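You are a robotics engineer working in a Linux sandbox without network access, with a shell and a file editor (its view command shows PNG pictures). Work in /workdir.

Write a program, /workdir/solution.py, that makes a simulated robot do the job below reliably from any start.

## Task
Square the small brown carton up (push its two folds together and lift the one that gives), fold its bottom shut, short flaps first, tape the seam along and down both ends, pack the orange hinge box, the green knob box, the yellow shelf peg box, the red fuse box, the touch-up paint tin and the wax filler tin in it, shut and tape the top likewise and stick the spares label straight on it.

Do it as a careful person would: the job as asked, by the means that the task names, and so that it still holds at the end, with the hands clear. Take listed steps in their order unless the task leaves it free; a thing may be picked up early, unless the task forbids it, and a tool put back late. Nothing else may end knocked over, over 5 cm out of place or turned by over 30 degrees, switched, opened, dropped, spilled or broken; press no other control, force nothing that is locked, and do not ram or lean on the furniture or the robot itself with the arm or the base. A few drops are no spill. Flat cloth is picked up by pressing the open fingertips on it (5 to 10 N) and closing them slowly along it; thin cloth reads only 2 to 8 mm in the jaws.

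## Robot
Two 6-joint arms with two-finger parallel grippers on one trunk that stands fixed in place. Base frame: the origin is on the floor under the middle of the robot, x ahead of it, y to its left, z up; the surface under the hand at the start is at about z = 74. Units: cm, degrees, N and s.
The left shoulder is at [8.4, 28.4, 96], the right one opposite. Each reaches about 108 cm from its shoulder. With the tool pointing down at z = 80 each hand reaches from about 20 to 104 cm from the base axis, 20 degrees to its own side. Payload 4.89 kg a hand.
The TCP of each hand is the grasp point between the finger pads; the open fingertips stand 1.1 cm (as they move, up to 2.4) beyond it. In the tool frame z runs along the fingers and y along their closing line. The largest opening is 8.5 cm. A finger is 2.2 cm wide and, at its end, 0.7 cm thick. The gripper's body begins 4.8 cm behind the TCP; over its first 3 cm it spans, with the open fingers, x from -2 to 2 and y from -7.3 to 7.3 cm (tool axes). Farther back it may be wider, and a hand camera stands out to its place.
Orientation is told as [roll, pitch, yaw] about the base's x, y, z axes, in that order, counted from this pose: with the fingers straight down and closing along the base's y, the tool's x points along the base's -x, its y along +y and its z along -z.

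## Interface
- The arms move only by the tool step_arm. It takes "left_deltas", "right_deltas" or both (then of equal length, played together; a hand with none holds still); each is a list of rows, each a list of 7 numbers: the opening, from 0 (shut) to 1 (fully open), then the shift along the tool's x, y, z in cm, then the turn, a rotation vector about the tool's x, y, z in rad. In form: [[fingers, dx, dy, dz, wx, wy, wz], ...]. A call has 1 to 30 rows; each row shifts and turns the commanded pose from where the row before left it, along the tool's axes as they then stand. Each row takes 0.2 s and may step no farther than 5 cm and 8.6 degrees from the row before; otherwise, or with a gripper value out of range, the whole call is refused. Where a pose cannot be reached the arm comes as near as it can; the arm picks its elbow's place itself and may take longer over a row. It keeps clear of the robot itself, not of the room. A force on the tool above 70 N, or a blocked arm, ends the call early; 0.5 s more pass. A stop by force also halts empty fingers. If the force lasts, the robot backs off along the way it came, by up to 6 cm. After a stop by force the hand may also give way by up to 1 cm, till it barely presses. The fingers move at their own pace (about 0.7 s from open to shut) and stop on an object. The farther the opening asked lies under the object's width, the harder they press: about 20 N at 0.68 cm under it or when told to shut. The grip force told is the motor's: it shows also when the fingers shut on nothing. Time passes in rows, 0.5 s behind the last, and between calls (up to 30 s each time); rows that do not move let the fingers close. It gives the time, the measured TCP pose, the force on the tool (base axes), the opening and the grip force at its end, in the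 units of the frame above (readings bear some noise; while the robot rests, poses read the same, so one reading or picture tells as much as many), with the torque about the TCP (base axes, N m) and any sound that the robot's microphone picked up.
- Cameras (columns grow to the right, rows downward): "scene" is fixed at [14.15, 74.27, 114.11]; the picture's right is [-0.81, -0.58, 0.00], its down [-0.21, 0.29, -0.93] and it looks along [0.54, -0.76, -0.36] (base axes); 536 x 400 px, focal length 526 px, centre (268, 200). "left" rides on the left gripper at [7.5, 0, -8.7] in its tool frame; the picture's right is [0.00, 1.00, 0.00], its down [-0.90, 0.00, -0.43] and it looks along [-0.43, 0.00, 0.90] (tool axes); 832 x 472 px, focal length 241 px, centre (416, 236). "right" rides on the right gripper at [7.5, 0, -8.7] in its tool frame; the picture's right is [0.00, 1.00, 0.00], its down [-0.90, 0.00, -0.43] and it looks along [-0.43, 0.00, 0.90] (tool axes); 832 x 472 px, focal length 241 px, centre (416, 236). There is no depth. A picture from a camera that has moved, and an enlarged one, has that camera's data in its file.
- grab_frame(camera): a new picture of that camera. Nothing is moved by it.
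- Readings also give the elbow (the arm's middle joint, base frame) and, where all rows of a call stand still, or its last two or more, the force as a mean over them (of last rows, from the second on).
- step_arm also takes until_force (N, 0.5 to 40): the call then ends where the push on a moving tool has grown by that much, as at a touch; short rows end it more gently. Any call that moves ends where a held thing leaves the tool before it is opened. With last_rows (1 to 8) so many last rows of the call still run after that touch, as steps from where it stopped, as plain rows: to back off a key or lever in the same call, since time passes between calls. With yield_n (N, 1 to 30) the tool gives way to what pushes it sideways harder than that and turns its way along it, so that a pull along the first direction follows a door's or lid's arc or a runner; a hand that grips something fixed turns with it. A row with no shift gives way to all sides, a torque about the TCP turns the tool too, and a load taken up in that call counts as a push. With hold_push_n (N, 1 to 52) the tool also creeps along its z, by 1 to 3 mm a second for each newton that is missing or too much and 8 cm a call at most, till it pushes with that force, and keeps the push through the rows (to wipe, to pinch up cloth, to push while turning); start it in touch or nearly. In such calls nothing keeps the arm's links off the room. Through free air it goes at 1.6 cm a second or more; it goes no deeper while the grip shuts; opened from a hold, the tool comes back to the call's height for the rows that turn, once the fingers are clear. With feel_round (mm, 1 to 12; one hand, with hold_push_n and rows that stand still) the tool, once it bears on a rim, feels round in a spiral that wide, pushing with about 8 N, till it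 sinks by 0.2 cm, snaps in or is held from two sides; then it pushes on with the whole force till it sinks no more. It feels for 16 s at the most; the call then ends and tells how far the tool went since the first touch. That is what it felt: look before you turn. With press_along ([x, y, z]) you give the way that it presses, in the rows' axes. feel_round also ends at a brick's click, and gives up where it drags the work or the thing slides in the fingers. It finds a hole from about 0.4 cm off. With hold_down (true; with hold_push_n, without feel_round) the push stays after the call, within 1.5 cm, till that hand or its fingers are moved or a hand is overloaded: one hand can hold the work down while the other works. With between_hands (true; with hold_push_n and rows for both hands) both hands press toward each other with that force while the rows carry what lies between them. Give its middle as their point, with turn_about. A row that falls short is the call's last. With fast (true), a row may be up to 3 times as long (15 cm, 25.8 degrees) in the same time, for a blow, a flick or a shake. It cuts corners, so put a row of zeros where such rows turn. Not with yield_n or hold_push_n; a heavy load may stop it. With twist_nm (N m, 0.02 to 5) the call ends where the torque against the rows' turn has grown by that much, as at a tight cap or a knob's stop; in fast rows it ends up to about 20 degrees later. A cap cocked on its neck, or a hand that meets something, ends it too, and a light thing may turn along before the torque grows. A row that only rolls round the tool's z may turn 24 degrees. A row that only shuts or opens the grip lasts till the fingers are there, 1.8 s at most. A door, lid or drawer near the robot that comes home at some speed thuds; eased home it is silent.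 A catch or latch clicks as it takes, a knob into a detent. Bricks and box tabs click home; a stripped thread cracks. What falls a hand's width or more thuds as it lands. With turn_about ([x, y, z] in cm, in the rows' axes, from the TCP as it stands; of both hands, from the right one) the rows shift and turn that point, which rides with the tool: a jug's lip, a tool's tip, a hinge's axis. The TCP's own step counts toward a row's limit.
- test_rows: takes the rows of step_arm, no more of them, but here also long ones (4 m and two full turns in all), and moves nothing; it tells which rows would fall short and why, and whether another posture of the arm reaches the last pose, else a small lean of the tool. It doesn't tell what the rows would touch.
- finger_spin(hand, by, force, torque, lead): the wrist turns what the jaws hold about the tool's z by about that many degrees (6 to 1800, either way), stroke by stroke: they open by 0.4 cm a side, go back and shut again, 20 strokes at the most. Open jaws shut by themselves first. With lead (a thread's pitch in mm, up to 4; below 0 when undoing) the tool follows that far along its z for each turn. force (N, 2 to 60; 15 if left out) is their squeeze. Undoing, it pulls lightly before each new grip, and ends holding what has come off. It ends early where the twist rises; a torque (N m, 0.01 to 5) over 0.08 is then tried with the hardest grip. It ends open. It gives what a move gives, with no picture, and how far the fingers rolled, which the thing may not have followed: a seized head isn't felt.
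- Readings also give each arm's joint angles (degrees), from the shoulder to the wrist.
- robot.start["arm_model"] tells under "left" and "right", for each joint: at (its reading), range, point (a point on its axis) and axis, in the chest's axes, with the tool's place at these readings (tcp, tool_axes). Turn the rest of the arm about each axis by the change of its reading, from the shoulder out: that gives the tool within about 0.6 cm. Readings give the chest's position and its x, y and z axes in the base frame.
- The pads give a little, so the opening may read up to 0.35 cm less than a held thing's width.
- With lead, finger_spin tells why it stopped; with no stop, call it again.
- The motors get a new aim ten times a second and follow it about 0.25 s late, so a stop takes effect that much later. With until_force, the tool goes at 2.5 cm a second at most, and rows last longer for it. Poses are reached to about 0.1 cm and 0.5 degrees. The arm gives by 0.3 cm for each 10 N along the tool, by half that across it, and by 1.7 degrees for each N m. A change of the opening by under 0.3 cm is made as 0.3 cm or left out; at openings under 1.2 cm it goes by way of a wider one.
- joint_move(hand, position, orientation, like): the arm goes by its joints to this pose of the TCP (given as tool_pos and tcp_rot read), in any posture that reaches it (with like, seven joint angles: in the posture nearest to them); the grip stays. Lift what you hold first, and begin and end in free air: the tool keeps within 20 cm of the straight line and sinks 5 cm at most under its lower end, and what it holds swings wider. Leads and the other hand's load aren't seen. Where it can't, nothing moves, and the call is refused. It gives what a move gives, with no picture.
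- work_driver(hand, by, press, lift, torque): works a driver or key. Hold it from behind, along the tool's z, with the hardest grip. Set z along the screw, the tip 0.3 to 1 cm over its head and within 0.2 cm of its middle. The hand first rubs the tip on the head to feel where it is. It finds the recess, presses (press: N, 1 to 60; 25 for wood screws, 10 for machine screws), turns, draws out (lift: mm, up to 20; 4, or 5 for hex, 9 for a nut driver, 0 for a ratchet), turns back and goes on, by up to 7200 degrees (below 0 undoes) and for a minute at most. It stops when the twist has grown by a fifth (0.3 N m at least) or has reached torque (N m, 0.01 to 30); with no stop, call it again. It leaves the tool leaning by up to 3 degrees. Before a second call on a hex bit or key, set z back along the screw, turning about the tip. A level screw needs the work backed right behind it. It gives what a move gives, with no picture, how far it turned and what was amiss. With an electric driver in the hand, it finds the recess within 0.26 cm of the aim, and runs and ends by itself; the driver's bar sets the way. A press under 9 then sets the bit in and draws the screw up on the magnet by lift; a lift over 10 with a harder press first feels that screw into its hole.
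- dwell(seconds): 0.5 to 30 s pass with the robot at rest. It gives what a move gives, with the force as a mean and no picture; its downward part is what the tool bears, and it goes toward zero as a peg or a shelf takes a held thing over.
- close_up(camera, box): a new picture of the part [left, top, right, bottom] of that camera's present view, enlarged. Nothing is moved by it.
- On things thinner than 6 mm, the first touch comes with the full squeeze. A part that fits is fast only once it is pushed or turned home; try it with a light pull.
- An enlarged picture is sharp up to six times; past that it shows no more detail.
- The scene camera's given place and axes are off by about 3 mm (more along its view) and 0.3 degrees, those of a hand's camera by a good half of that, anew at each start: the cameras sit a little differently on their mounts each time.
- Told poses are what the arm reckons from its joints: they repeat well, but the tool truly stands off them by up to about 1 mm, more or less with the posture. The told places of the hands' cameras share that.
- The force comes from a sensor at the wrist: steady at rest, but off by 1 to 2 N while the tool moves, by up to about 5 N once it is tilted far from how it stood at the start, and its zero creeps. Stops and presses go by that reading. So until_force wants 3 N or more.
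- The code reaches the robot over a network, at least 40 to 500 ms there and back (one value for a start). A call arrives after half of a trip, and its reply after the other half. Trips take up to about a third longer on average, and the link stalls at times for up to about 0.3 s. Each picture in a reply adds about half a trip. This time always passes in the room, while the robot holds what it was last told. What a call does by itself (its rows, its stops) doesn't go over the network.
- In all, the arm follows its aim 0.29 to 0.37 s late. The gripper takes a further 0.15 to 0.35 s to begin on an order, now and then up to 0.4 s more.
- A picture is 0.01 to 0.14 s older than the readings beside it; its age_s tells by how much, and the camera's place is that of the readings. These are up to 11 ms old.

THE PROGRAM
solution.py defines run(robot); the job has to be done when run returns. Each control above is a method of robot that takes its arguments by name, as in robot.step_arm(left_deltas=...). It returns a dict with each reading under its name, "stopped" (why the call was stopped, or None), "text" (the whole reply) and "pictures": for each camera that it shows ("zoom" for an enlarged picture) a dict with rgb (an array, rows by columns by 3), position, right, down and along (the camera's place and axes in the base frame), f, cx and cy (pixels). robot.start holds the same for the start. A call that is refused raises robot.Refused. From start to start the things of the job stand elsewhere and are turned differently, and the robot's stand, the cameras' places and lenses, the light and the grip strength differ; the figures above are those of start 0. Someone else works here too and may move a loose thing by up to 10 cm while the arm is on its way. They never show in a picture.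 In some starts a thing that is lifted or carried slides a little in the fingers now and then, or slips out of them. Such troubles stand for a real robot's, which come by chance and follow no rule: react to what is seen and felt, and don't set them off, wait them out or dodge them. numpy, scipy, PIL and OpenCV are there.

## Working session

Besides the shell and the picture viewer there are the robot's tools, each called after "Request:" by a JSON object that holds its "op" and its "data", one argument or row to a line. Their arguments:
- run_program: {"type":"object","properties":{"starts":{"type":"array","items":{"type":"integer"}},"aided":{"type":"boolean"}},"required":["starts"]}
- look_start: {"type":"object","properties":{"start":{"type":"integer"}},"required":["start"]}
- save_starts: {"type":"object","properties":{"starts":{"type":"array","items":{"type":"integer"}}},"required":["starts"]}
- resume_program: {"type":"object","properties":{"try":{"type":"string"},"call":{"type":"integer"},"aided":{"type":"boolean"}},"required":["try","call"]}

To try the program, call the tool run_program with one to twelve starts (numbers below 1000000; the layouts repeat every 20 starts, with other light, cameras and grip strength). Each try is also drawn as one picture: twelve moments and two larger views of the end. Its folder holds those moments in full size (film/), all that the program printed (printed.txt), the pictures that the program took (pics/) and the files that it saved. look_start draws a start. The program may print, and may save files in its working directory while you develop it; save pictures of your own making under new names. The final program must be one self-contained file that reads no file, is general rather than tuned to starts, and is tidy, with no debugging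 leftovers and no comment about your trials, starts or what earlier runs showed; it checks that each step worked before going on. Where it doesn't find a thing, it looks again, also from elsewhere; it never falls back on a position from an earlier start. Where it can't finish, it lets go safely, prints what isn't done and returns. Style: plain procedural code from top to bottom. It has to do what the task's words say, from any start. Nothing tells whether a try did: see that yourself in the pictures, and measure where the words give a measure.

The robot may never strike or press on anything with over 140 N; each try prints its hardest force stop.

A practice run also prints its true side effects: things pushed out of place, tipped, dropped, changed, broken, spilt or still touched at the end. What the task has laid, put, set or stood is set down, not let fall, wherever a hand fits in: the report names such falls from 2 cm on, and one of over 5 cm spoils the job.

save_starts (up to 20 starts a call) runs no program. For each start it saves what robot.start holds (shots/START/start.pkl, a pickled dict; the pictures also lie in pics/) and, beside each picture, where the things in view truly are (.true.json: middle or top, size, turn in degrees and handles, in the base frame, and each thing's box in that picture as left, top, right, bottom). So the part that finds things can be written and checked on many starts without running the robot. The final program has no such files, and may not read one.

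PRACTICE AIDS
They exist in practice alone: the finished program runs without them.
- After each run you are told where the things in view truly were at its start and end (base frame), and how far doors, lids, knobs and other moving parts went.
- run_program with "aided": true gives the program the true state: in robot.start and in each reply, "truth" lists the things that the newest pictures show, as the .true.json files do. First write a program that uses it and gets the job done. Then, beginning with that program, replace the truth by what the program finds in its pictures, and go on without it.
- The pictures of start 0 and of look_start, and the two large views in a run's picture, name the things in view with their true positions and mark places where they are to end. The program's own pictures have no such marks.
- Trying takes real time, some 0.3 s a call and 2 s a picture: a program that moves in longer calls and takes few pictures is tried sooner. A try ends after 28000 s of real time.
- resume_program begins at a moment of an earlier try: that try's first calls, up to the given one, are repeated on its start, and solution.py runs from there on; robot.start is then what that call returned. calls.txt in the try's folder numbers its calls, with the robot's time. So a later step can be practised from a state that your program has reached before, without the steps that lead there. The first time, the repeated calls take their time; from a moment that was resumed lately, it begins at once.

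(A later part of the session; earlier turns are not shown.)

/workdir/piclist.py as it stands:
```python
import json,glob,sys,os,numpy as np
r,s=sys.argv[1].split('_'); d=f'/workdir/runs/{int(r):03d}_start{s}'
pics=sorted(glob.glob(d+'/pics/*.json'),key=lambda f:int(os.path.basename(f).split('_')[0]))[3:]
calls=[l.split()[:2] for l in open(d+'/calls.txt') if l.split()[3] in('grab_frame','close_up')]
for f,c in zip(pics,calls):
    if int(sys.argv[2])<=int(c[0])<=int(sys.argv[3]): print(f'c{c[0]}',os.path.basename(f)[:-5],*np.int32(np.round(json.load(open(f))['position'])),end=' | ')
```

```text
truly, at the end (base frame, cm): small brown carton middle [66.8, 1.3, 79.2], turned 89.0 degrees; orange hinge box middle [70.6, 1.4, 76.5], turned -91.0 degrees; small brown carton inside top [74.2, 1.2, 74.8], turned 89.0 degrees; green knob box middle [77.8, 1.3, 76.5], turned 89.0 degrees; yellow shelf peg box middle [76.2, -3.8, 77.5], turned -89.0 degrees; red fuse box middle [77.8, 1.3, 79.7], turned 90.0 degrees; touch-up paint tin middle [70.8, 1.5, 80.3], turned -96.0 degrees; spares label middle [89.5, -52.2, 81.5], turned -51.0 degrees; small brown carton left top flap middle [74.2, -9.4, 87.6], turned to 1.4 degrees (shut 90.0, open 0.0); small brown carton right top flap middle [74.3, 11.9, 87.6], turned to -0.1 degrees (shut 90.0, open 0.0); small brown carton front top flap middle [66.8, 1.3, 88.0], turned to 0.6 degrees (shut 90.0, open 0.0); small brown carton left wall middle [74.2, -9.4, 79.2], turned to 89.7 degrees (shut 90.0, open 0.0); small brown carton back top flap middle [81.6, 1.2, 88.0], turned to 0.7 degrees (shut 90.0, open 0.0); small brown carton right wall middle [74.3, 11.9, 79.2], turned to 89.7 degrees (shut 90.0, open 0.0); blue tape gun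 middle [76.5, -35.7, 76.9], turned -1.0 degrees; small brown carton left bottom flap middle [74.2, -5.7, 74.6], turned to 89.9 degrees (shut 90.0, open 0.0)
truly, parts that move: small brown carton right bottom flap turns from 90 (shut) to 0 (open) degrees: -0 at the start, -0 to 166.1 on the way, 89.9 at the end; small brown carton back bottom flap turns from 90 (shut) to 0 (open) degrees: 0 at the start, 0 to 90.3 on the way, 90.2 at the end; small brown carton back wall turns from 90 (shut) to 0 (open) degrees: 178 at the start, 45 to 178 on the way, 90.3 at the end; small brown carton back top flap turns from 90 (shut) to 0 (open) degrees: 0 at the start, 0 to 1.3 on the way, 0.7 at the end; small brown carton front bottom flap turns from 90 (shut) to 0 (open) degrees: 0 at the start, 0 to 90.3 on the way, 90.2 at the end; small brown carton left bottom flap turns from 90 (shut) to 0 (open) degrees: 0 at the start, 0 to 158.7 on the way, 89.9 at the end; small brown carton left wall turns from 90 (shut) to 0 (open) degrees: 2 at the start, 2 to 135 on the way, 89.7 at the end; small brown carton left top flap turns from 90 (shut) to 0 (open) degrees: 0 at the start, 0 to 1.4 on the way, 1.4 at the end
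Trouble at the step 'tape the bottom': the tape gun slipped out of the fingers.
Trouble at the step 'tape the bottom': the tape gun slipped out of the fingers.
Trouble at the step 'pack it': the wax filler tin slipped out of the fingers.
Trouble at the step 'pack it': the wax filler tin could not be picked up.
Trouble at the step 'pack it': the wax filler tin could not be picked up.
Trouble at the step 'pack it': the yellow shelf peg box slipped out of the fingers.
Trouble at the step 'pack it': the orange hinge box slipped out of the fingers.
Trouble at the step 'pack it': the green knob box slipped out of the fingers.
Trouble at the step 'pack it': the red fuse box slipped out of the fingers.
Trouble at the step 'pack it': the touch-up paint tin slipped out of the fingers.
The carton is packed, taped and labelled.

start 24: the program ran to its end; ended at 1070 s after 580 calls; force stops 0; side effects: none; picture: runs/072_start24/film.png
truly, at the start (base frame, cm): small brown carton middle [63.0, 13.5, 74.2], turned -88.0 degrees; orange hinge box middle [63.0, 45.0, 75.8], turned 64.0 degrees; small brown carton inside top [58.5, 13.3, 81.6], turned -88.0 degrees; green knob box middle [73.2, 47.7, 75.8], turned -26.0 degrees; yellow shelf peg box middle [61.6, 30.5, 75.3], turned -155.0 degrees; red fuse box middle [89.6, 20.6, 75.4], turned 51.0 degrees; touch-up paint tin middle [90.5, 36.1, 76.0], turned 128.0 degrees; wax filler tin middle [87.8, 44.3, 75.2], turned -165.0 degrees; spares label middle [74.2, -39.5, 81.5], turned -90.0 degrees; small brown carton right bottom flap middle [55.3, -4.6, 74.4], turned to -0.0 degrees (shut 90.0, open 0.0); small brown carton back bottom flap middle [54.8, -1.3, 75.1], turned to 0.0 degrees (shut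 90.0, open 0.0); small brown carton back wall middle [63.5, -1.0, 75.1], turned to 178.0 degrees (shut 90.0, open 0.0); small brown carton back top flap middle [72.3, -0.7, 75.1], turned to 0.0 degrees (shut 90.0, open 0.0); blue tape gun middle [71.3, -25.1, 76.9], turned 2.0 degrees; small brown carton front bottom flap middle [54.2, 13.1, 74.2], turned to 0.0 degrees (shut 90.0, open 0.0); small brown carton left bottom flap middle [54.5, 16.4, 74.8], turned to 0.0 degrees (shut 90.0, open 0.0)
truly, at the end (base frame, cm): small brown carton middle [63.0, 2.1, 79.2], turned 91.0 degrees; orange hinge box middle [66.8, 2.3, 76.5], turned -88.0 degrees; small brown carton inside top [70.4, 2.3, 74.8], turned 91.0 degrees; green knob box middle [73.3, 2.3, 76.4], turned 94.0 degrees; yellow shelf peg box middle [72.1, -5.2, 76.0], turned -179.0 degrees; red fuse box middle [74.1, 2.4, 79.6], turned 2.0 degrees; touch-up paint tin middle [67.3, 2.4, 80.3], turned 19.0 degrees; wax filler tin middle [70.4, 9.6, 75.9], turned 6.0 degrees; spares label middle [74.2, -39.5, 81.5], turned -90.0 degrees; small brown carton left top flap middle [70.7, -8.5, 87.6], turned to 0.0 degrees (shut 90.0, open 0.0); small brown carton right top flap middle [70.2, 12.7, 87.6], turned to 1.3 degrees (shut 90.0, open 0.0); small brown carton front top flap middle [63.1, 2.1, 88.0], turned to 1.3 degrees (shut 90.0, open 0.0); small brown carton left wall middle [70.7, -8.5, 79.2], turned to 90.8 degrees (shut 90.0, open 0.0); blue tape gun middle [71.6, -24.9, 76.9], turned 2.0 degrees; small brown carton right wall middle [70.3, 12.8, 79.2], turned to 90.8 degrees (shut 90.0, open 0.0); small brown carton back top flap middle [78.0, 2.2, 88.0], turned to -1.5 degrees (shut 90.0, open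 0.0)
truly, parts that move: small brown carton right bottom flap turns from 90 (shut) to 0 (open) degrees: -0 at the start, -0 to 159.8 on the way, 89.9 at the end; small brown carton back bottom flap turns from 90 (shut) to 0 (open) degrees: 0 at the start, 0 to 90.4 on the way, 90.2 at the end; small brown carton back wall turns from 90 (shut) to 0 (open) degrees: 178 at the start, 45 to 178 on the way, 89.2 at the end; small brown carton back top flap turns from 90 (shut) to 0 (open) degrees: 0 at the start, -1.5 to 0.6 on the way, -1.5 at the end; small brown carton front bottom flap turns from 90 (shut) to 0 (open) degrees: 0 at the start, 0 to 90.3 on the way, 90.2 at the end; small brown carton left bottom flap turns from 90 (shut) to 0 (open) degrees: 0 at the start, 0 to 166.5 on the way, 89.9 at the end; small brown carton left wall turns from 90 (shut) to 0 (open) degrees: 2 at the start, 2 to 135 on the way, 90.8 at the end; small brown carton left top flap turns from 90 (shut) to 0 (open) degrees: 0 at the start, 0 to 0 on the way, 0 at the end
Trouble at the step 'pack it': the wax filler tin slipped out of the fingers.
Trouble at the step 'pack it': the yellow shelf peg box slipped out of the fingers.
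Trouble at the step 'pack it': the orange hinge box slipped out of the fingers.
Trouble at the step 'pack it': the green knob box slipped out of the fingers.
Trouble at the step 'pack it': the red fuse box slipped out of the fingers.
Trouble at the step 'pack it': the touch-up paint tin slipped out of the fingers.
The carton is packed, taped and labelled.

start 26: the program ran to its end; ended at 1182 s after 620 calls; force stops 0; side effects: none; picture: runs/072_start26/film.png
truly, at the start (base frame, cm): small brown carton middle [67.1, 20.9, 74.2], turned -77.0 degrees; orange hinge box middle [65.2, 51.3, 75.8], turned 40.0 degrees; small brown carton inside top [62.8, 19.9, 81.6], turned -77.0 degrees; green knob box middle [87.7, 30.8, 75.8], turned 20.0 degrees; yellow shelf peg box middle [80.5, 43.9, 75.3], turned -73.0 degrees; red fuse box middle [66.7, 36.1, 75.4], turned -10.0 degrees; touch-up paint tin middle [55.9, 44.1, 76.0], turned -96.0 degrees; wax filler tin middle [81.2, 58.7, 75.2], turned 90.0 degrees; spares label middle [61.5, -30.6, 81.5], turned -129.0 degrees; small brown carton back bottom flap middle [61.7, 4.9, 75.1], turned to 0.0 degrees (shut 90.0, open 0.0); small brown carton back wall middle [70.3, 6.8, 75.1], turned to 178.0 degrees (shut 90.0, open 0.0); small brown carton front bottom flap middle [58.6, 19.0, 74.2], turned to 0.0 degrees (shut 90.0, open 0.0); small brown carton left bottom flap middle [58.2, 22.3, 74.8], turned to 0.0 degrees (shut 90.0, open 0.0); blue tape gun middle [69.2, -16.1, 76.9], turned 2.0 degrees; small brown carton back top flap middle [78.8, 8.7, 75.1], turned to 0.0 degrees (shut 90.0, open 0.0); small brown carton left wall middle [66.4, 24.1, 74.8], turned to 2.0 degrees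 (shut 90.0, open 0.0)
truly, at the end (base frame, cm): small brown carton middle [62.9, 6.7, 79.2], turned 91.0 degrees; orange hinge box middle [66.8, 6.4, 76.5], turned 92.0 degrees; small brown carton inside top [70.3, 6.9, 74.8], turned 91.0 degrees; green knob box middle [73.7, 7.0, 76.4], turned -87.0 degrees; yellow shelf peg box middle [72.4, 0.1, 76.0], turned 89.0 degrees; red fuse box middle [73.9, 6.8, 79.6], turned -87.0 degrees; touch-up paint tin middle [67.1, 6.7, 80.3], turned 119.0 degrees; wax filler tin middle [70.1, 14.6, 75.9], turned 93.0 degrees; spares label middle [61.4, -30.7, 81.5], turned -128.0 degrees; small brown carton right top flap middle [70.1, 17.4, 87.6], turned to 1.2 degrees (shut 90.0, open 0.0); small brown carton left top flap middle [70.5, -3.9, 87.6], turned to 0.0 degrees (shut 90.0, open 0.0); small brown carton front top flap middle [62.9, 6.7, 88.0], turned to 0.8 degrees (shut 90.0, open 0.0); label dispenser middle [62.6, -31.6, 77.7], turned -128.0 degrees; small brown carton right wall middle [70.1, 17.4, 79.2], turned to 91.1 degrees (shut 90.0, open 0.0); blue tape gun middle [69.6, -16.3, 76.9], turned 3.0 degrees; small brown carton back top flap middle [77.8, 6.7, 88.0], turned to -0.6 degrees (shut 90.0, open 0.0)
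truly, parts that move: small brown carton back bottom flap turns from 90 (shut) to 0 (open) degrees: 0 at the start, 0 to 90.4 on the way, 90.2 at the end; small brown carton back wall turns from 90 (shut) to 0 (open) degrees: 178 at the start, 45 to 178 on the way, 88.9 at the end; small brown carton front bottom flap turns from 90 (shut) to 0 (open) degrees: 0 at the start, 0 to 90.3 on the way, 90.2 at the end; small brown carton left bottom flap turns from 90 (shut) to 0 (open) degrees: 0 at the start, 0 to 157.4 on the way, 89.9 at the end; small brown carton back top flap turns from 90 (shut) to 0 (open) degrees: 0 at the start, -0.6 to 1.1 on the way, -0.6 at the end; small brown carton left wall turns from 90 (shut) to 0 (open) degrees: 2 at the start, 2 to 135 on the way, 91.1 at the end; small brown carton left top flap turns from 90 (shut) to 0 (open) degrees: 0 at the start, 0 to 0 on the way, 0 at the end; small brown carton front top flap turns from 90 (shut) to 0 (open) degrees: 0 at the start, 0 to 0.8 on the way, 0.8 at the end
Trouble at the step 'pack it': the wax filler tin slipped out of the fingers.
Trouble at the step 'pack it': the yellow shelf peg box slipped out of the fingers.
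Trouble at the step 'pack it': the orange hinge box slipped out of the fingers.
Trouble at the step 'pack it': the green knob box slipped out of the fingers.
Trouble at the step 'pack it': the red fuse box slipped out of the fingers.
Trouble at the step 'pack it': the touch-up paint tin slipped out of the fingers.
The carton is packed, taped and labelled.

start 27: the program ran to its end; ended at 990 s after 522 calls; force stops 0; side effects: none; picture: runs/072_start27/film.png
truly, at the start (base frame, cm): small brown carton middle [61.6, 15.7, 74.2], turned -87.0 degrees; orange hinge box middle [52.3, 42.0, 75.8], turned -4.0 degrees; small brown carton inside top [57.2, 15.5, 81.6], turned -87.0 degrees; green knob box middle [73.0, 43.8, 75.8], turned 26.0 degrees; yellow shelf peg box middle [82.8, -3.8, 75.3], turned -104.0 degrees; red fuse box middle [68.1, 34.7, 75.4], turned -1.0 degrees; touch-up paint tin middle [84.5, 9.7, 76.0], turned -86.0 degrees; wax filler tin middle [86.3, 36.2, 75.2], turned -140.0 degrees; spares label middle [66.3, -49.1, 81.5], turned -101.0 degrees; small brown carton back wall middle [62.3, 1.2, 75.1], turned to 178.0 degrees (shut 90.0, open 0.0); small brown carton back top flap middle [71.0, 1.6, 75.1], turned to 0.0 degrees (shut 90.0, open 0.0); small brown carton right bottom flap middle [54.1, -2.4, 74.4], turned to -0.0 degrees (shut 90.0, open 0.0); small brown carton back bottom flap middle [53.5, 0.8, 75.1], turned to 0.0 degrees (shut 90.0, open 0.0); blue tape gun middle [72.6, -32.9, 76.9], turned -6.0 degrees; small brown carton front top flap middle [70.4, 16.1, 74.2], turned to 0.0 degrees (shut 90.0, open 0.0); small brown carton front bottom flap middle [52.9, 15.3, 74.2], turned to 0.0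 degrees (shut 90.0, open 0.0)
truly, at the end (base frame, cm): small brown carton middle [57.7, 2.8, 79.2], turned 90.0 degrees; orange hinge box middle [61.6, 2.8, 76.5], turned 90.0 degrees; small brown carton inside top [65.1, 2.8, 74.8], turned 90.0 degrees; green knob box middle [68.3, 2.6, 76.4], turned -91.0 degrees; yellow shelf peg box middle [66.6, -4.3, 76.0], turned -90.0 degrees; red fuse box middle [68.6, 3.0, 79.5], turned 89.0 degrees; touch-up paint tin middle [61.7, 2.9, 80.3], turned -171.0 degrees; wax filler tin middle [65.2, 10.6, 75.9], turned -44.0 degrees; spares label middle [66.3, -49.1, 81.5], turned -101.0 degrees; small brown carton left top flap middle [65.1, -7.8, 87.6], turned to 0.0 degrees (shut 90.0, open 0.0); small brown carton right top flap middle [65.1, 13.4, 87.6], turned to 1.5 degrees (shut 90.0, open 0.0); small brown carton front top flap middle [57.6, 2.8, 88.0], turned to -0.5 degrees (shut 90.0, open 0.0); small brown carton left wall middle [65.1, -7.8, 79.2], turned to 89.6 degrees (shut 90.0, open 0.0); small brown carton right wall middle [65.1, 13.5, 79.2], turned to 89.6 degrees (shut 90.0, open 0.0); small brown carton back top flap middle [72.5, 2.9, 88.0], turned to 0.7 degrees (shut 90.0, open 0.0); blue tape gun middle [72.5, -32.8, 76.9], turned -6.0 degrees
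truly, parts that move: small brown carton back wall turns from 90 (shut) to 0 (open) degrees: 178 at the start, 45 to 178 on the way, 90.4 at the end; small brown carton back top flap turns from 90 (shut) to 0 (open) degrees: 0 at the start, 0 to 0.8 on the way, 0.7 at the end; small brown carton right bottom flap turns from 90 (shut) to 0 (open) degrees: -0 at the start, -0 to 154.8 on the way, 89.9 at the end; small brown carton back bottom flap turns from 90 (shut) to 0 (open) degrees: 0 at the start, 0 to 90.4 on the way, 90.2 at the end; small brown carton front top flap turns from 90 (shut) to 0 (open) degrees: 0 at the start, -0.5 to 1.2 on the way, -0.5 at the end; small brown carton front bottom flap turns from 90 (shut) to 0 (open) degrees: 0 at the start, 0 to 90.3 on the way, 90.2 at the end; small brown carton left bottom flap turns from 90 (shut) to 0 (open) degrees: 0 at the start, 0 to 171.4 on the way, 89.9 at the end; small brown carton left wall turns from 90 (shut) to 0 (open) degrees: 2 at the start, 2 to 135 on the way, 89.6 at the end
Trouble at the step 'pack it': the wax filler tin slipped out of the fingers.
Trouble at the step 'pack it': the yellow shelf peg box slipped out of the fingers.
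Trouble at the step 'pack it': the orange hinge box slipped out of the fingers.
Trouble at the step 'pack it': the green knob box slipped out of the fingers.
Trouble at the step 'pack it': the red fuse box slipped out of the fingers.
Trouble at the step 'pack it': the touch-up paint tin slipped out of the fingers.
The carton is packed, taped and labelled.

start 29: the program ran to its end; ended at 1171 s after 588 calls; force stops 0; side effects: none; picture: runs/072_start29/film.png
truly, at the start (base frame, cm): small brown carton middle [68.5, 10.2, 74.2], turned -90.0 degrees; orange hinge box middle [60.4, 40.9, 75.8], turned -101.0 degrees; small brown carton inside top [64.0, 10.2, 81.6], turned -90.0 degrees; green knob box middle [89.0, 30.9, 75.8], turned -44.0 degrees; yellow shelf peg box middle [55.1, 26.2, 75.3], turned -156.0 degrees; red fuse box middle [73.9, 25.6, 75.4], turned 44.0 degrees; touch-up paint tin middle [74.0, 43.2, 76.0], turned -168.0 degrees; wax filler tin middle [75.6, 35.8, 75.2], turned 65.0 degrees; spares label middle [74.2, -39.5, 81.5], turned -90.0 degrees; small brown carton back bottom flap middle [59.7, -4.3, 75.1], turned to 0.0 degrees (shut 90.0, open 0.0); small brown carton right bottom flap middle [60.1, -7.5, 74.4], turned to -0.0 degrees (shut 90.0, open 0.0); small brown carton back wall middle [68.5, -4.3, 75.1], turned to 178.0 degrees (shut 90.0, open 0.0); small brown carton front bottom flap middle [59.7, 10.2, 74.2], turned to 0.0 degrees (shut 90.0, open 0.0); blue tape gun middle [71.3, -25.1, 76.9], turned 2.0 degrees; small brown carton back top flap middle [77.3, -4.3, 75.1], turned to 0.0 degrees (shut 90.0, open 0.0); small brown carton left bottom flap middle [60.1, 13.5, 74.8], turned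 to 0.0 degrees (shut 90.0, open 0.0)
truly, at the end (base frame, cm): small brown carton middle [62.9, 2.5, 79.2], turned 89.0 degrees; orange hinge box middle [66.8, 2.1, 76.5], turned 90.0 degrees; small brown carton inside top [70.4, 2.3, 74.8], turned 89.0 degrees; green knob box middle [73.9, 2.0, 76.5], turned -90.0 degrees; yellow shelf peg box middle [72.0, -5.3, 76.0], turned -180.0 degrees; red fuse box middle [73.9, 2.1, 79.7], turned -91.0 degrees; touch-up paint tin middle [67.1, 2.0, 80.3], turned 62.0 degrees; wax filler tin middle [70.5, 9.3, 75.9], turned 9.0 degrees; spares label middle [74.2, -39.5, 81.5], turned -90.0 degrees; small brown carton left top flap middle [70.1, -8.5, 87.6], turned to 0.0 degrees (shut 90.0, open 0.0); small brown carton right top flap middle [70.6, 12.8, 87.6], turned to -0.0 degrees (shut 90.0, open 0.0); small brown carton front top flap middle [63.0, 2.5, 88.0], turned to 1.1 degrees (shut 90.0, open 0.0); small brown carton left wall middle [70.1, -8.5, 79.2], turned to 91.3 degrees (shut 90.0, open 0.0); blue tape gun middle [71.5, -25.3, 76.9], turned 2.0 degrees; small brown carton right wall middle [70.6, 12.8, 79.2], turned to 91.3 degrees (shut 90.0, open 0.0); small brown carton back top flap middle [77.8, 1.8, 88.0], turned to 0.3 degrees (shut 90.0, open 0.0)
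truly, parts that move: small brown carton back bottom flap turns from 90 (shut) to 0 (open) degrees: 0 at the start, 0 to 90.4 on the way, 90.2 at the end; small brown carton right bottom flap turns from 90 (shut) to 0 (open) degrees: -0 at the start, -0 to 157.5 on the way, 89.9 at the end; small brown carton back wall turns from 90 (shut) to 0 (open) degrees: 178 at the start, 45 to 178 on the way, 88.7 at the end; small brown carton front bottom flap turns from 90 (shut) to 0 (open) degrees: 0 at the start, 0 to 90.3 on the way, 90.2 at the end; small brown carton back top flap turns from 90 (shut) to 0 (open) degrees: 0 at the start, 0 to 0.5 on the way, 0.3 at the end; small brown carton left bottom flap turns from 90 (shut) to 0 (open) degrees: 0 at the start, 0 to 166.8 on the way, 89.9 at the end; small brown carton left wall turns from 90 (shut) to 0 (open) degrees: 2 at the start, 2 to 135 on the way, 91.3 at the end; small brown carton left top flap turns from 90 (shut) to 0 (open) degrees: 0 at the start, 0 to 0 on the way, 0 at the end
Trouble at the step 'pack it': the wax filler tin slipped out of the fingers.
Trouble at the step 'pack it': the yellow shelf peg box slipped out of the fingers.
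Trouble at the step 'pack it': the orange hinge box slipped out of the fingers.
Trouble at the step 'pack it': the green knob box slipped out of the fingers.
Trouble at the step 'pack it': the red fuse box slipped out of the fingers.
Trouble at the step 'pack it': the touch-up paint tin slipped out of the fingers.
The carton is packed, taped and labelled.

start 31: the program ran to its end; ended at 1337 s after 626 calls; force stops 0; side effects: none; picture: runs/072_start31/film.png
truly, at the start (base frame, cm): small brown carton middle [72.1, 3.6, 74.2], turned -83.0 degrees; orange hinge box middle [69.3, 29.6, 75.8], turned -65.0 degrees; small brown carton inside top [67.6, 3.1, 81.6], turned -83.0 degrees; green knob box middle [87.6, 36.4, 75.8], turned -102.0 degrees; yellow shelf peg box middle [79.6, 38.3, 75.3], turned 142.0 degrees; red fuse box middle [98.0, 27.5, 75.4], turned 36.0 degrees; touch-up paint tin middle [88.8, 22.5, 76.0], turned -40.0 degrees; wax filler tin middle [98.6, 17.3, 75.2], turned -92.0 degrees; spares label middle [93.6, -47.8, 81.5], turned -75.0 degrees; small brown carton back bottom flap middle [65.1, -11.8, 75.1], turned to 0.0 degrees (shut 90.0, open 0.0); small brown carton back wall middle [73.8, -10.8, 75.1], turned to 178.0 degrees (shut 90.0, open 0.0); small brown carton front bottom flap middle [63.4, 2.6, 74.2], turned to 0.0 degrees (shut 90.0, open 0.0); small brown carton left bottom flap middle [63.4, 5.9, 74.8], turned to 0.0 degrees (shut 90.0, open 0.0); small brown carton left wall middle [71.7, 6.9, 74.8], turned to 2.0 degrees (shut 90.0, open 0.0); small brown carton left top flap middle [80.0, 7.9, 74.8], turned to 0.0 degrees (shut 90.0, open 0.0); small brown carton back top flap middle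 [82.5, -9.7, 75.1], turned to 0.0 degrees (shut 90.0, open 0.0)
truly, at the end (base frame, cm): small brown carton middle [66.7, 2.7, 79.2], turned 90.0 degrees; orange hinge box middle [70.8, 2.8, 76.5], turned 90.0 degrees; small brown carton inside top [74.1, 2.8, 74.8], turned 90.0 degrees; green knob box middle [77.8, 2.8, 76.4], turned 91.0 degrees; yellow shelf peg box middle [75.8, -4.5, 76.0], turned 0.0 degrees; red fuse box middle [77.6, 2.5, 79.5], turned -89.0 degrees; touch-up paint tin middle [71.0, 2.7, 80.3], turned -135.0 degrees; wax filler tin middle [74.1, 9.6, 77.2], turned 172.0 degrees; spares label middle [93.6, -47.8, 81.5], turned -75.0 degrees; small brown carton left top flap middle [74.2, -8.0, 87.6], turned to 0.0 degrees (shut 90.0, open 0.0); small brown carton right top flap middle [74.0, 13.3, 87.6], turned to 1.3 degrees (shut 90.0, open 0.0); small brown carton front top flap middle [66.8, 2.7, 88.0], turned to 1.1 degrees (shut 90.0, open 0.0); small brown carton left wall middle [74.2, -8.0, 79.2], turned to 90.7 degrees (shut 90.0, open 0.0); small brown carton right wall middle [74.1, 13.3, 79.2], turned to 90.7 degrees (shut 90.0, open 0.0); small brown carton back top flap middle [81.5, 2.6, 88.0], turned to 0.4 degrees (shut 90.0, open 0.0); small brown carton left bottom flap middle [74.2, -4.3, 74.6], turned to 89.9 degrees (shut 90.0, open 0.0)
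truly, parts that move: small brown carton back bottom flap turns from 90 (shut) to 0 (open) degrees: 0 at the start, 0 to 90.4 on the way, 90.2 at the end; small brown carton back wall turns from 90 (shut) to 0 (open) degrees: 178 at the start, 45 to 178 on the way, 89.3 at the end; small brown carton front bottom flap turns from 90 (shut) to 0 (open) degrees: 0 at the start, 0 to 90.4 on the way, 90.2 at the end; small brown carton left bottom flap turns from 90 (shut) to 0 (open) degrees: 0 at the start, 0 to 162.6 on the way, 89.9 at the end; small brown carton left wall turns from 90 (shut) to 0 (open) degrees: 2 at the start, 2 to 135 on the way, 90.7 at the end; small brown carton left top flap turns from 90 (shut) to 0 (open) degrees: 0 at the start, 0 to 0 on the way, 0 at the end; small brown carton back top flap turns from 90 (shut) to 0 (open) degrees: 0 at the start, 0 to 1.5 on the way, 0.4 at the end; small brown carton right top flap turns from 90 (shut) to 0 (open) degrees: -0 at the start, -0 to 1.4 on the way, 1.3 at the end
Trouble at the step 'tape the bottom': the tape gun has shifted in the fingers.
Trouble at the step 'pack it': the wax filler tin slipped out of the fingers.
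Trouble at the step 'pack it': the yellow shelf peg box slipped out of the fingers.
Trouble at the step 'pack it': the orange hinge box slipped out of the fingers.
Trouble at the step 'pack it': the orange hinge box slipped out of the fingers.
Trouble at the step 'pack it': the green knob box slipped out of the fingers.
Trouble at the step 'pack it': the red fuse box slipped out of the fingers.
Trouble at the step 'pack it': the touch-up paint tin slipped out of the fingers.
The carton is packed, taped and labelled.

start 33: the program ran to its end; ended at 981 s after 549 calls; force stops 0; side effects: none; picture: runs/072_start33/film.png
truly, at the start (base frame, cm): small brown carton middle [75.7, 15.8, 74.2], turned -64.0 degrees; orange hinge box middle [92.5, 55.6, 75.8], turned -13.0 degrees; small brown carton inside top [71.7, 13.9, 81.6], turned -64.0 degrees; green knob box middle [78.0, 38.7, 75.8], turned -25.0 degrees; yellow shelf peg box middle [93.4, 21.1, 75.3], turned -13.0 degrees; red fuse box middle [92.7, 29.6, 75.4], turned -66.0 degrees; touch-up paint tin middle [65.8, 32.4, 76.0], turned -48.0 degrees; wax filler tin middle [90.1, 46.5, 75.2], turned -169.0 degrees; spares label middle [94.5, -33.6, 81.5], turned -100.0 degrees; small brown carton back bottom flap middle [74.2, -1.0, 75.1], turned to 0.0 degrees (shut 90.0, open 0.0); small brown carton right bottom flap middle [76.0, -3.8, 74.4], turned to -0.0 degrees (shut 90.0, open 0.0); small brown carton front bottom flap middle [67.8, 12.0, 74.2], turned to 0.0 degrees (shut 90.0, open 0.0); small brown carton left bottom flap middle [66.7, 15.1, 74.8], turned to 0.0 degrees (shut 90.0, open 0.0); small brown carton back wall middle [82.1, 2.8, 75.1], turned to 178.0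 degrees (shut 90.0, open 0.0); blue tape gun middle [79.6, -18.5, 76.9], turned -9.0 degrees; small brown carton left wall middle [74.2, 18.8, 74.8], turned to 2.0 degrees (shut 90.0, open 0.0)
truly, at the end (base frame, cm): small brown carton middle [66.8, 4.2, 79.2], turned 90.0 degrees; orange hinge box middle [70.8, 4.3, 76.5], turned -90.0 degrees; small brown carton inside top [74.2, 4.2, 74.8], turned 90.0 degrees; green knob box middle [78.0, 4.3, 76.5], turned -89.0 degrees; yellow shelf peg box middle [76.0, -3.0, 76.0], turned -90.0 degrees; red fuse box middle [78.1, 4.2, 79.8], turned -90.0 degrees; touch-up paint tin middle [70.9, 4.4, 80.3], turned -152.0 degrees; wax filler tin middle [74.5, 11.9, 75.9], turned -72.0 degrees; spares label middle [94.5, -33.6, 81.5], turned -100.0 degrees; small brown carton right top flap middle [74.2, 14.9, 87.6], turned to 0.0 degrees (shut 90.0, open 0.0); small brown carton left top flap middle [74.2, -6.4, 87.6], turned to -0.0 degrees (shut 90.0, open 0.0); small brown carton front top flap middle [66.8, 4.2, 88.0], turned to 0.9 degrees (shut 90.0, open 0.0); small brown carton right wall middle [74.2, 14.9, 79.2], turned to 89.4 degrees (shut 90.0, open 0.0); small brown carton left wall middle [74.2, -6.4, 79.2], turned to 89.4 degrees (shut 90.0, open 0.0); blue tape gun middle [79.9, -18.7, 76.9], turned -10.0 degrees; small brown carton back top flap middle [81.6, 4.3, 88.0], turned to 0.0 degrees (shut 90.0, open 0.0)
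truly, parts that move: small brown carton back bottom flap turns from 90 (shut) to 0 (open) degrees: 0 at the start, 0 to 90.3 on the way, 90.2 at the end; small brown carton right bottom flap turns from 90 (shut) to 0 (open) degrees: -0 at the start, -0 to 154.9 on the way, 89.9 at the end; small brown carton front bottom flap turns from 90 (shut) to 0 (open) degrees: 0 at the start, 0 to 90.3 on the way, 90.2 at the end; small brown carton left bottom flap turns from 90 (shut) to 0 (open) degrees: 0 at the start, 0 to 171.7 on the way, 89.9 at the end; small brown carton back wall turns from 90 (shut) to 0 (open) degrees: 178 at the start, 45 to 178 on the way, 90.6 at the end; small brown carton left wall turns from 90 (shut) to 0 (open) degrees: 2 at the start, 2 to 135 on the way, 89.4 at the end; small brown carton left top flap turns from 90 (shut) to 0 (open) degrees: 0 at the start, 0 to 0 on the way, -0 at the end; small brown carton back top flap turns from 90 (shut) to 0 (open) degrees: 0 at the start, 0 to 1.7 on the way, 0 at the end
Trouble at the step 'pack it': the wax filler tin slipped out of the fingers.
Trouble at the step 'pack it': the yellow shelf peg box slipped out of the fingers.
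Trouble at the step 'pack it': the orange hinge box slipped out of the fingers.
Trouble at the step 'pack it': the green knob box slipped out of the fingers.
Trouble at the step 'pack it': the red fuse box slipped out of the fingers.
Trouble at the step 'pack it': the touch-up paint tin slipped out of the fingers.
The carton is packed, taped and labelled.

start 35: the program ran to its end; ended at 1154 s after 589 calls; force stops 0; side effects: none; picture: runs/072_start35/film.png
truly, at the start (base frame, cm): small brown carton middle [79.6, 13.4, 74.2], turned -105.0 degrees; orange hinge box middle [77.4, 58.9, 75.8], turned 129.0 degrees; small brown carton inside top [75.3, 14.5, 81.6], turned -105.0 degrees; green knob box middle [85.3, 44.8, 75.8], turned 113.0 degrees; yellow shelf peg box middle [91.5, 34.7, 75.3], turned 86.0 degrees; red fuse box middle [99.2, 44.5, 75.4], turned 85.0 degrees; touch-up paint tin middle [93.6, 55.7, 76.0], turned 7.0 degrees; wax filler tin middle [77.2, 35.8, 75.2], turned -39.0 degrees; spares label middle [76.8, -34.4, 81.5], turned -76.0 degrees; small brown carton back bottom flap middle [67.3, 1.7, 75.1], turned to 0.0 degrees (shut 90.0, open 0.0); small brown carton back wall middle [75.7, -0.6, 75.1], turned to 178.0 degrees (shut 90.0, open 0.0); small brown carton front bottom flap middle [71.1, 15.7, 74.2], turned to 0.0 degrees (shut 90.0, open 0.0); small brown carton back top flap middle [84.1, -2.9, 75.1], turned to 0.0 degrees (shut 90.0, open 0.0); small brown carton left bottom flap middle [72.4, 18.7, 74.8], turned to 0.0 degrees (shut 90.0, open 0.0); small brown carton left wall middle [80.4, 16.5, 74.8], turned to 2.0 degrees (shut 90.0, open 0.0)
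truly, at the end (base frame, cm): small brown carton middle [66.7, 3.6, 79.2], turned 89.0 degrees; orange hinge box middle [70.6, 3.5, 76.5], turned 90.0 degrees; small brown carton inside top [74.1, 3.5, 74.8], turned 89.0 degrees; green knob box middle [77.7, 3.2, 76.5], turned 90.0 degrees; yellow shelf peg box middle [76.1, -3.7, 76.0], turned 90.0 degrees; red fuse box middle [77.8, 3.3, 79.8], turned -89.0 degrees; touch-up paint tin middle [70.9, 3.1, 80.3], turned -117.0 degrees; wax filler tin middle [74.5, 10.7, 75.9], turned 38.0 degrees; spares label middle [76.8, -34.4, 81.5], turned -76.0 degrees; small brown carton left top flap middle [73.9, -7.4, 87.6], turned to 0.0 degrees (shut 90.0, open 0.0); small brown carton right top flap middle [74.3, 14.0, 87.6], turned to -0.2 degrees (shut 90.0, open 0.0); small brown carton front top flap middle [66.7, 3.6, 88.0], turned to 0.2 degrees (shut 90.0, open 0.0); small brown carton left wall middle [73.9, -7.4, 79.2], turned to 91.7 degrees (shut 90.0, open 0.0); small brown carton right wall middle [74.3, 13.9, 79.2], turned to 91.7 degrees (shut 90.0, open 0.0); label dispenser middle [78.2, -34.0, 77.7], turned -76.0 degrees; small brown carton back top flap middle [81.5, 2.9, 88.0], turned to 0.7 degrees (shut 90.0, open 0.0)
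truly, parts that move: small brown carton back bottom flap turns from 90 (shut) to 0 (open) degrees: 0 at the start, 0 to 90.3 on the way, 90.2 at the end; small brown carton back wall turns from 90 (shut) to 0 (open) degrees: 178 at the start, 45 to 178 on the way, 88.3 at the end; small brown carton front bottom flap turns from 90 (shut) to 0 (open) degrees: 0 at the start, 0 to 90.3 on the way, 90.2 at the end; small brown carton back top flap turns from 90 (shut) to 0 (open) degrees: 0 at the start, 0 to 0.8 on the way, 0.7 at the end; small brown carton left bottom flap turns from 90 (shut) to 0 (open) degrees: 0 at the start, 0 to 160.4 on the way, 89.9 at the end; small brown carton left wall turns from 90 (shut) to 0 (open) degrees: 2 at the start, 2 to 135 on the way, 91.7 at the end; small brown carton left top flap turns from 90 (shut) to 0 (open) degrees: 0 at the start, 0 to 0 on the way, 0 at the end; small brown carton right top flap turns from 90 (shut) to 0 (open) degrees: -0 at the start, -1.4 to -0 on the way, -0.2 at the end
Trouble at the step 'pack it': the wax filler tin slipped out of the fingers.
Trouble at the step 'pack it': the yellow shelf peg box slipped out of the fingers.
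Trouble at the step 'pack it': the orange hinge box slipped out of the fingers.
Trouble at the step 'pack it': the green knob box slipped out of the fingers.
Trouble at the step 'pack it': the red fuse box slipped out of the fingers.
Trouble at the step 'pack it': the touch-up paint tin slipped out of the fingers.
The carton is packed, taped and labelled.

start 37: the program ran to its end; ended at 1010 s after 564 calls; force stops 0; side effects: none; picture: runs/072_start37/film.png
truly, at the start (base frame, cm): small brown carton middle [74.6, 11.3, 74.2], turned -93.0 degrees; orange hinge box middle [59.4, 34.6, 75.8], turned -135.0 degrees; small brown carton inside top [70.2, 11.5, 81.6], turned -93.0 degrees; green knob box middle [56.2, 51.4, 75.8], turned -60.0 degrees; yellow shelf peg box middle [80.4, 45.7, 75.3], turned -167.0 degrees; red fuse box middle [72.5, 28.2, 75.4], turned -29.0 degrees; touch-up paint tin middle [80.1, 58.2, 76.0], turned 41.0 degrees; wax filler tin middle [84.5, 36.1, 75.2], turned -127.0 degrees; spares label middle [74.6, -36.1, 81.5], turned -83.0 degrees; small brown carton back bottom flap middle [65.2, -2.8, 75.1], turned to 0.0 degrees (shut 90.0, open 0.0); small brown carton back wall middle [73.9, -3.2, 75.1], turned to 178.0 degrees (shut 90.0, open 0.0); blue tape gun middle [71.4, -19.8, 76.9], turned -14.0 degrees; small brown carton front bottom flap middle [65.9, 11.7, 74.2], turned to 0.0 degrees (shut 90.0, open 0.0); small brown carton back top flap middle [82.7, -3.6, 75.1], turned to 0.0 degrees (shut 90.0, open 0.0); small brown carton left bottom flap middle [66.5, 14.9, 74.8], turned to 0.0 degrees (shut 90.0, open 0.0); small brown carton left wall middle [74.8, 14.5, 74.8], turned to 2.0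 degrees (shut 90.0, open 0.0)
truly, at the end (base frame, cm): small brown carton middle [62.7, 3.4, 79.2], turned 91.0 degrees; orange hinge box middle [66.8, 3.3, 76.5], turned 90.0 degrees; small brown carton inside top [70.2, 3.5, 74.8], turned 91.0 degrees; green knob box middle [73.5, 3.4, 76.4], turned -90.0 degrees; yellow shelf peg box middle [72.1, -3.7, 76.0], turned 87.0 degrees; red fuse box middle [73.8, 3.8, 79.5], turned 2.0 degrees; touch-up paint tin middle [66.9, 3.2, 80.3], turned -98.0 degrees; wax filler tin middle [70.3, 10.3, 75.9], turned -41.0 degrees; spares label middle [74.6, -36.1, 81.5], turned -83.0 degrees; small brown carton left top flap middle [70.3, -7.1, 87.6], turned to 0.0 degrees (shut 90.0, open 0.0); small brown carton right top flap middle [70.0, 14.2, 87.6], turned to 0.3 degrees (shut 90.0, open 0.0); small brown carton front top flap middle [62.8, 3.4, 88.0], turned to 0.8 degrees (shut 90.0, open 0.0); blue tape gun middle [71.7, -20.0, 76.9], turned -14.0 degrees; small brown carton left wall middle [70.3, -7.1, 79.2], turned to 89.6 degrees (shut 90.0, open 0.0); small brown carton right wall middle [70.0, 14.2, 79.2], turned to 89.6 degrees (shut 90.0, open 0.0); small brown carton back top flap middle [77.6, 3.7, 88.0], turned to 0.2 degrees (shut 90.0, open 0.0)
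truly, parts that move: small brown carton back bottom flap turns from 90 (shut) to 0 (open) degrees: 0 at the start, 0 to 90.3 on the way, 90.2 at the end; small brown carton back wall turns from 90 (shut) to 0 (open) degrees: 178 at the start, 45 to 178 on the way, 90.4 at the end; small brown carton front bottom flap turns from 90 (shut) to 0 (open) degrees: 0 at the start, 0 to 90.3 on the way, 90.2 at the end; small brown carton back top flap turns from 90 (shut) to 0 (open) degrees: 0 at the start, 0 to 1.3 on the way, 0.2 at the end; small brown carton left bottom flap turns from 90 (shut) to 0 (open) degrees: 0 at the start, 0 to 170.5 on the way, 89.9 at the end; small brown carton left wall turns from 90 (shut) to 0 (open) degrees: 2 at the start, 2 to 135 on the way, 89.6 at the end; small brown carton left top flap turns from 90 (shut) to 0 (open) degrees: 0 at the start, 0 to 0 on the way, 0 at the end; small brown carton front top flap turns from 90 (shut) to 0 (open) degrees: 0 at the start, 0 to 0.9 on the way, 0.8 at the end
Trouble at the step 'pack it': the wax filler tin slipped out of the fingers.
Trouble at the step 'pack it': the yellow shelf peg box slipped out of the fingers.
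Trouble at the step 'pack it': the orange hinge box slipped out of the fingers.
Trouble at the step 'pack it': the orange hinge box slipped out of the fingers.
Trouble at the step 'pack it': the green knob box slipped out of the fingers.
Trouble at the step 'pack it': the red fuse box slipped out of the fingers.
Trouble at the step 'pack it': the touch-up paint tin slipped out of the fingers.
The carton is packed, taped and labelled.

start 38: the program ran to its end; ended at 1445 s after 711 calls; force stops 0; side effects: spares paint was dropped, not set down; touch-up paint tin was let fall 20 cm into its place; picture: runs/072_start38/film.png
truly, at the start (base frame, cm): small brown carton middle [71.0, 18.4, 74.2], turned -124.0 degrees; orange hinge box middle [67.4, 49.8, 75.8], turned -93.0 degrees; small brown carton inside top [67.3, 20.9, 81.6], turned -124.0 degrees; green knob box middle [75.6, 35.6, 75.8], turned -49.0 degrees; yellow shelf peg box middle [58.4, 48.6, 75.3], turned -100.0 degrees; red fuse box middle [66.2, 37.6, 75.4], turned 173.0 degrees; touch-up paint tin middle [86.3, 33.4, 76.0], turned 158.0 degrees; wax filler tin middle [55.4, 31.8, 75.2], turned 23.0 degrees; spares label middle [74.1, -30.7, 81.5], turned -111.0 degrees; small brown carton right wall middle [61.1, 3.7, 74.4], turned to 2.0 degrees (shut 90.0, open 0.0); small brown carton back wall middle [62.9, 6.4, 75.1], turned to 178.0 degrees (shut 90.0, open 0.0); small brown carton right bottom flap middle [54.1, 8.4, 74.4], turned to -0.0 degrees (shut 90.0, open 0.0); small brown carton back top flap middle [70.2, 1.5, 75.1], turned to 0.0 degrees (shut 90.0, open 0.0); small brown carton back bottom flap middle [55.6, 11.3, 75.1], turned to 0.0 degrees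 (shut 90.0, open 0.0); blue tape gun middle [72.5, -16.8, 76.9], turned 3.0 degrees; label dispenser middle [75.5, -31.3, 77.7], turned -111.0 degrees
truly, at the end (base frame, cm): small brown carton middle [63.4, 7.2, 79.2], turned 91.0 degrees; orange hinge box middle [67.6, 6.9, 76.5], turned 89.0 degrees; green knob box middle [74.4, 7.2, 76.4], turned -90.0 degrees; red fuse box middle [74.8, 6.9, 79.5], turned 91.0 degrees; touch-up paint tin middle [74.9, 21.2, 76.0], turned 110.0 degrees; wax filler tin middle [71.2, 14.7, 75.9], turned -85.0 degrees; spares label middle [74.1, -30.7, 81.5], turned -111.0 degrees; small brown carton right top flap middle [70.7, 17.8, 87.6], turned to 0.0 degrees (shut 90.0, open 0.0); small brown carton left top flap middle [70.9, -3.6, 87.6], turned to -0.0 degrees (shut 90.0, open 0.0); small brown carton front top flap middle [63.5, 7.2, 88.0], turned to 1.0 degrees (shut 90.0, open 0.0); small brown carton right wall middle [70.7, 17.8, 79.2], turned to 91.4 degrees (shut 90.0, open 0.0); blue tape gun middle [72.8, -17.1, 76.9], turned 3.0 degrees; small brown carton back top flap middle [78.3, 7.0, 88.0], turned to -0.6 degrees (shut 90.0, open 0.0); label dispenser middle [75.5, -31.3, 77.7], turned -111.0 degrees; small brown carton left wall middle [70.9, -3.6, 79.2], turned to 91.4 degrees (shut 90.0, open 0.0); small brown carton right bottom flap middle [70.7, 14.1, 74.6], turned to 89.9 degrees (shut 90.0, open 0.0)
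truly, parts that move: small brown carton right wall turns from 90 (shut) to 0 (open) degrees: 2 at the start, 2 to 135 on the way, 91.4 at the end; small brown carton back wall turns from 90 (shut) to 0 (open) degrees: 178 at the start, 45 to 178 on the way, 88.6 at the end; small brown carton right bottom flap turns from 90 (shut) to 0 (open) degrees: -0 at the start, -0 to 160.5 on the way, 89.9 at the end; small brown carton back top flap turns from 90 (shut) to 0 (open) degrees: 0 at the start, -0.6 to 1.3 on the way, -0.6 at the end; small brown carton back bottom flap turns from 90 (shut) to 0 (open) degrees: 0 at the start, 0 to 90.4 on the way, 90.3 at the end; small brown carton left wall turns from 90 (shut) to 0 (open) degrees: 2 at the start, 2 to 135 on the way, 91.4 at the end; small brown carton left top flap turns from 90 (shut) to 0 (open) degrees: 0 at the start, 0 to 0 on the way, -0 at the end; small brown carton left bottom flap turns from 90 (shut) to 0 (open) degrees: 0 at the start, 0 to 165.9 on the way, 89.9 at the end
Trouble at the step 'pack it': the carton does not stand as it should.
Trouble at the step 'pack it': the wax filler tin slipped out of the fingers.
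Trouble at the step 'pack it': the carton does not stand as it should.
Trouble at the step 'pack it': the carton does not stand as it should.
Trouble at the step 'pack it': the carton does not stand as it should.
Trouble at the step 'pack it': the carton does not stand as it should.
Trouble at the step 'pack it': the carton does not stand as it should.
Trouble at the step 'pack it': the carton does not stand as it should.
Trouble at the step 'pack it': the carton does not stand as it should.
Trouble at the step 'pack it': the carton does not stand as it should.
Trouble at the step 'pack it': the wax filler tin slipped out of the fingers.
Trouble at the step 'pack it': the carton does not stand as it should.
Trouble at the step 'pack it': the carton does not stand as it should.
Trouble at the step 'pack it': the carton does not stand as it should.
Trouble at the step 'pack it': the carton does not stand as it should.
Trouble at the step 'pack it': the orange hinge box slipped out of the fingers.
Trouble at the step 'pack it': the green knob box slipped out of the fingers.
Trouble at the step 'pack it': the carton does not stand as it should.
Trouble at the step 'pack it': the red fuse box slipped out of the fingers.
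Trouble at the step 'pack it': the touch-up paint tin slipped out of the fingers.
Not done: pack it.
```

```bash
cd /workdir
sed -n '/^== 6/,$p' runs/072_start38/log.txt | cut -c1-130 | head -30; grep -h felt runs/072_*/log.txt | cut -c1-50 | tr '\n' '|'; python3 piclist.py 72_38 245 275
```

```text
== 6 pack it (call 265, clock 559, real 677) 
  #269 see_carton 70.84,7.28,-0.25 true c 63.1,7.4,79.2 y90.0 t90 rw=91 bw=89 btf=0 lw=91 ltf=-0 ftf=1 rtf=0
  #271 see_carton 70.80,7.14,-0.26 true c 63.1,7.4,79.2 y90.0 t90 rw=91 bw=89 rbf=90 btf=0 ltf=-0 ftf=1 rtf=0
  #273 see_item wax None
  #273 see_item yel t0 err 0.09,0.37,-0.66
  #273 see_item ora t0 err 0.20,0.45,0.52
  #273 see_item gre t0 err 0.15,0.71,0.37
  #273 see_item red t0 err 0.19,0.38,0.39
  #273 see_item tou t0 err -0.20,0.20,0.00
  #275 see_item wax t0 err 0.04,0.43,0.00
  #278 see_item wax t0 err 0.06,0.35,0.00
  #282 take_item wax span 5.0 w 4.95 o 4.70 F 18 suits True
  #284 see_carton None true c 63.1,7.4,79.2 y90.0 t90 rw=91 rbf=90 bbf=90 ltf=-0 ftf=1 rtf=0 fbf=90
  #286 see_carton None true c 63.1,7.4,79.2 y90.0 t90 rw=91 bw=89 rbf=90 bbf=90 ftf=1 rtf=0 fbf=90
FAILED #286 Failed('the carton does not stand as it should')
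  #291 lower 0.01 F 0.5,-0.1,3.1
== 6 pack it (call 297, clock 618, real 729) 
  #300 see_carton 70.88,7.27,0.06 true c 63.1,7.4,79.2 y90.0 t90 rw=91 bw=89 btf=0 lw=91 ltf=-0 ftf=1 rtf=0
  #302 see_carton 70.77,7.16,-0.34 true c 63.1,7.4,79.2 y90.0 t90 rw=91 bw=89 rbf=90 btf=0 ltf=-0 ftf=1 rtf=0
  #304 see_item wax t0 err 0.12,0.33,0.00
  #304 see_item yel t0 err 0.05,0.37,-0.71
  #304 see_item ora t0 err 0.20,0.43,0.43
  #304 see_item gre t0 err 0.17,0.63,0.24
  #304 see_item red t0 err 0.18,0.37,0.76
  #304 see_item tou t0 err -0.27,0.21,0.00
  #307 see_item wax t0 err 0.09,0.30,0.00
   #311 SLIP 79.9,48.7,82.9 w 4.72 F 0
FAILED #311 Failed('the wax filler tin slipped out of the fingers')
== 6 pack it (call 317, clock 656, real 760) 
  #320 see_carton 70.93,7.29,-0.14 true c 63.1,7.4,79.2 y90.0 t90 rw=91 bw=89 btf=0 lw=91 ltf=-0 ftf=1 rtf=0
  #74 fold_long_flaps True felt 6.8,6.9 bbf=44 bw=|  #56 fold_long_flaps True felt 6.3,6.7 bbf=43 bw=|  #56 fold_long_flaps True felt 6.2,6.3 rbf=91 bbf|  #57 fold_long_flaps True felt 6.6,6.4 rbf=87 bbf|  #72 fold_long_flaps True felt 5.9,6.7 bbf=41 bw=|  #56 fold_long_flaps True felt 6.6,6.7 bw=90 rbf=|  #65 fold_long_flaps True felt 7.3,5.8 bbf=43 rbf|  #56 fold_long_flaps True felt 6.7,6.3 bbf=44 bw=|  #65 fold_long_flaps True felt 5.3,5.5 bbf=43 rbf|  #56 fold_long_flaps True felt 7.1,6.6 bbf=42 bw=|  #65 fold_long_flaps True felt 7.1,6.1 bbf=42 bw=|  #65 fold_long_flaps True felt 6.4,6.3 rw=92 bw=8|c246 289_left 70 31 120 | c247 290_right 70 -16 120 | c257 301_left 70 31 114 | c258 302_right 70 -17 114 | c268 313_left 70 31 117 | c269 314_right 70 -17 117 | c271 316_right 71 -25 125 | c273 318_left 61 32 129 | c275 320_left 47 42 125 | 
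```

```bash
cd /workdir && sed -n '/RIG drop orange/,/GAVE UP/p' runs/072_start21/log.txt | grep -v "see_carton\|see_item \(gre\|red\|tou\)" | cut -c1-130 | head -50
```

```text
  #376 RIG drop orange hinge box 64.1,20.1,97.9 gap 6.7
   #377 heard: thud
   #377 left off 15.74 F -0.7,0.2,0.6
FAILED #377 Failed('the orange hinge box slipped out of the fingers')
== 6 pack it (call 383, clock 755, real 807) 
  #390 see_item ora None
  #392 see_item ora t90 err -0.32,0.68,0.19
  #395 see_item ora t90 err -0.09,0.70,-0.40
  #405 see_item ora t90 err -0.13,0.65,0.38
  #414 see_item ora t90 err 0.12,-0.62,0.04
   #419 MOVED orange hinge box [58.7, 25.9, 76.5] [64.6, 32.5, 76.5]
  #419 drag_item ora to 64.3,31.1,81.4 F -2.3,-1.7,7.2
  #422 see_item ora t90 err -0.42,0.83,-0.23
  #425 see_item ora t90 err -0.05,0.67,-1.08
  #435 see_item ora t90 err -0.16,0.64,-0.08
  #444 see_item ora t90 err -0.40,0.81,-0.30
   #449 MOVED orange hinge box [64.6, 32.5, 76.5] [68.6, 40.0, 76.5]
  #449 drag_item ora to 68.0,40.5,81.4 F 0.2,-2.3,4.3
  #452 see_item ora t90 err -0.00,-0.31,0.63
  #455 see_item ora t90 err 0.31,-1.34,0.16
  #465 see_item ora t90 err 0.29,-1.27,0.12
  #474 see_item ora t90 err -0.12,0.80,0.06
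   #479 MOVED orange hinge box [68.7, 40.0, 76.5] [62.6, 34.7, 76.5]
  #479 drag_item ora to 62.3,35.1,81.4 F 3.2,1.9,2.9
  #482 see_item ora t90 err -0.36,0.91,-0.74
  #485 see_item ora t90 err 0.01,0.61,-0.93
  #495 see_item ora t90 err -0.04,0.62,-0.45
  #504 see_item ora t90 err -0.13,0.67,-0.76
   #509 MOVED orange hinge box [62.6, 34.7, 76.5] [67.8, 41.9, 76.5]
  #509 drag_item ora to 67.4,41.7,81.4 F -1.0,-2.5,6.3
  #512 see_item ora t90 err -0.01,-0.26,-0.07
  #515 see_item ora t90 err 0.31,-1.40,-0.89
  #525 see_item ora t90 err 0.29,-1.28,-1.05
FAILED #531 Failed('the orange hinge box could not be picked up')
== 6 pack it (call 537, clock 1043, real 1037) 
  #544 see_item ora t90 err 0.00,-0.26,0.06
  #547 see_item ora t90 err 0.32,-1.39,-0.60
  #557 see_item ora t90 err 0.26,-1.03,-0.70
  #566 see_item ora t90 err -0.21,0.88,-0.62
   #571 MOVED orange hinge box [67.8, 41.9, 76.5] [62.7, 34.7, 76.5]
  #571 drag_item ora to 62.8,35.8,81.4 F 3.3,3.3,4.1
  #574 see_item ora t90 err -0.27,0.96,-0.43
  #577 see_item ora t90 err 0.04,0.61,-0.07
  #587 see_item ora t90 err 0.36,-1.47,-0.37
  #591 see_item ora t90 err 0.35,-1.21,-0.58
  #600 see_item ora t90 err -0.20,0.83,-3.60
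   #605 MOVED orange hinge box [62.6, 34.7, 76.5] [68.1, 41.3, 76.5]
  #605 drag_item ora to 67.5,41.5,81.4 F 0.0,-2.4,5.3
  #608 see_item ora t90 err -0.19,0.70,-0.06
  #611 see_item ora t90 err -0.03,0.68,-0.31
```

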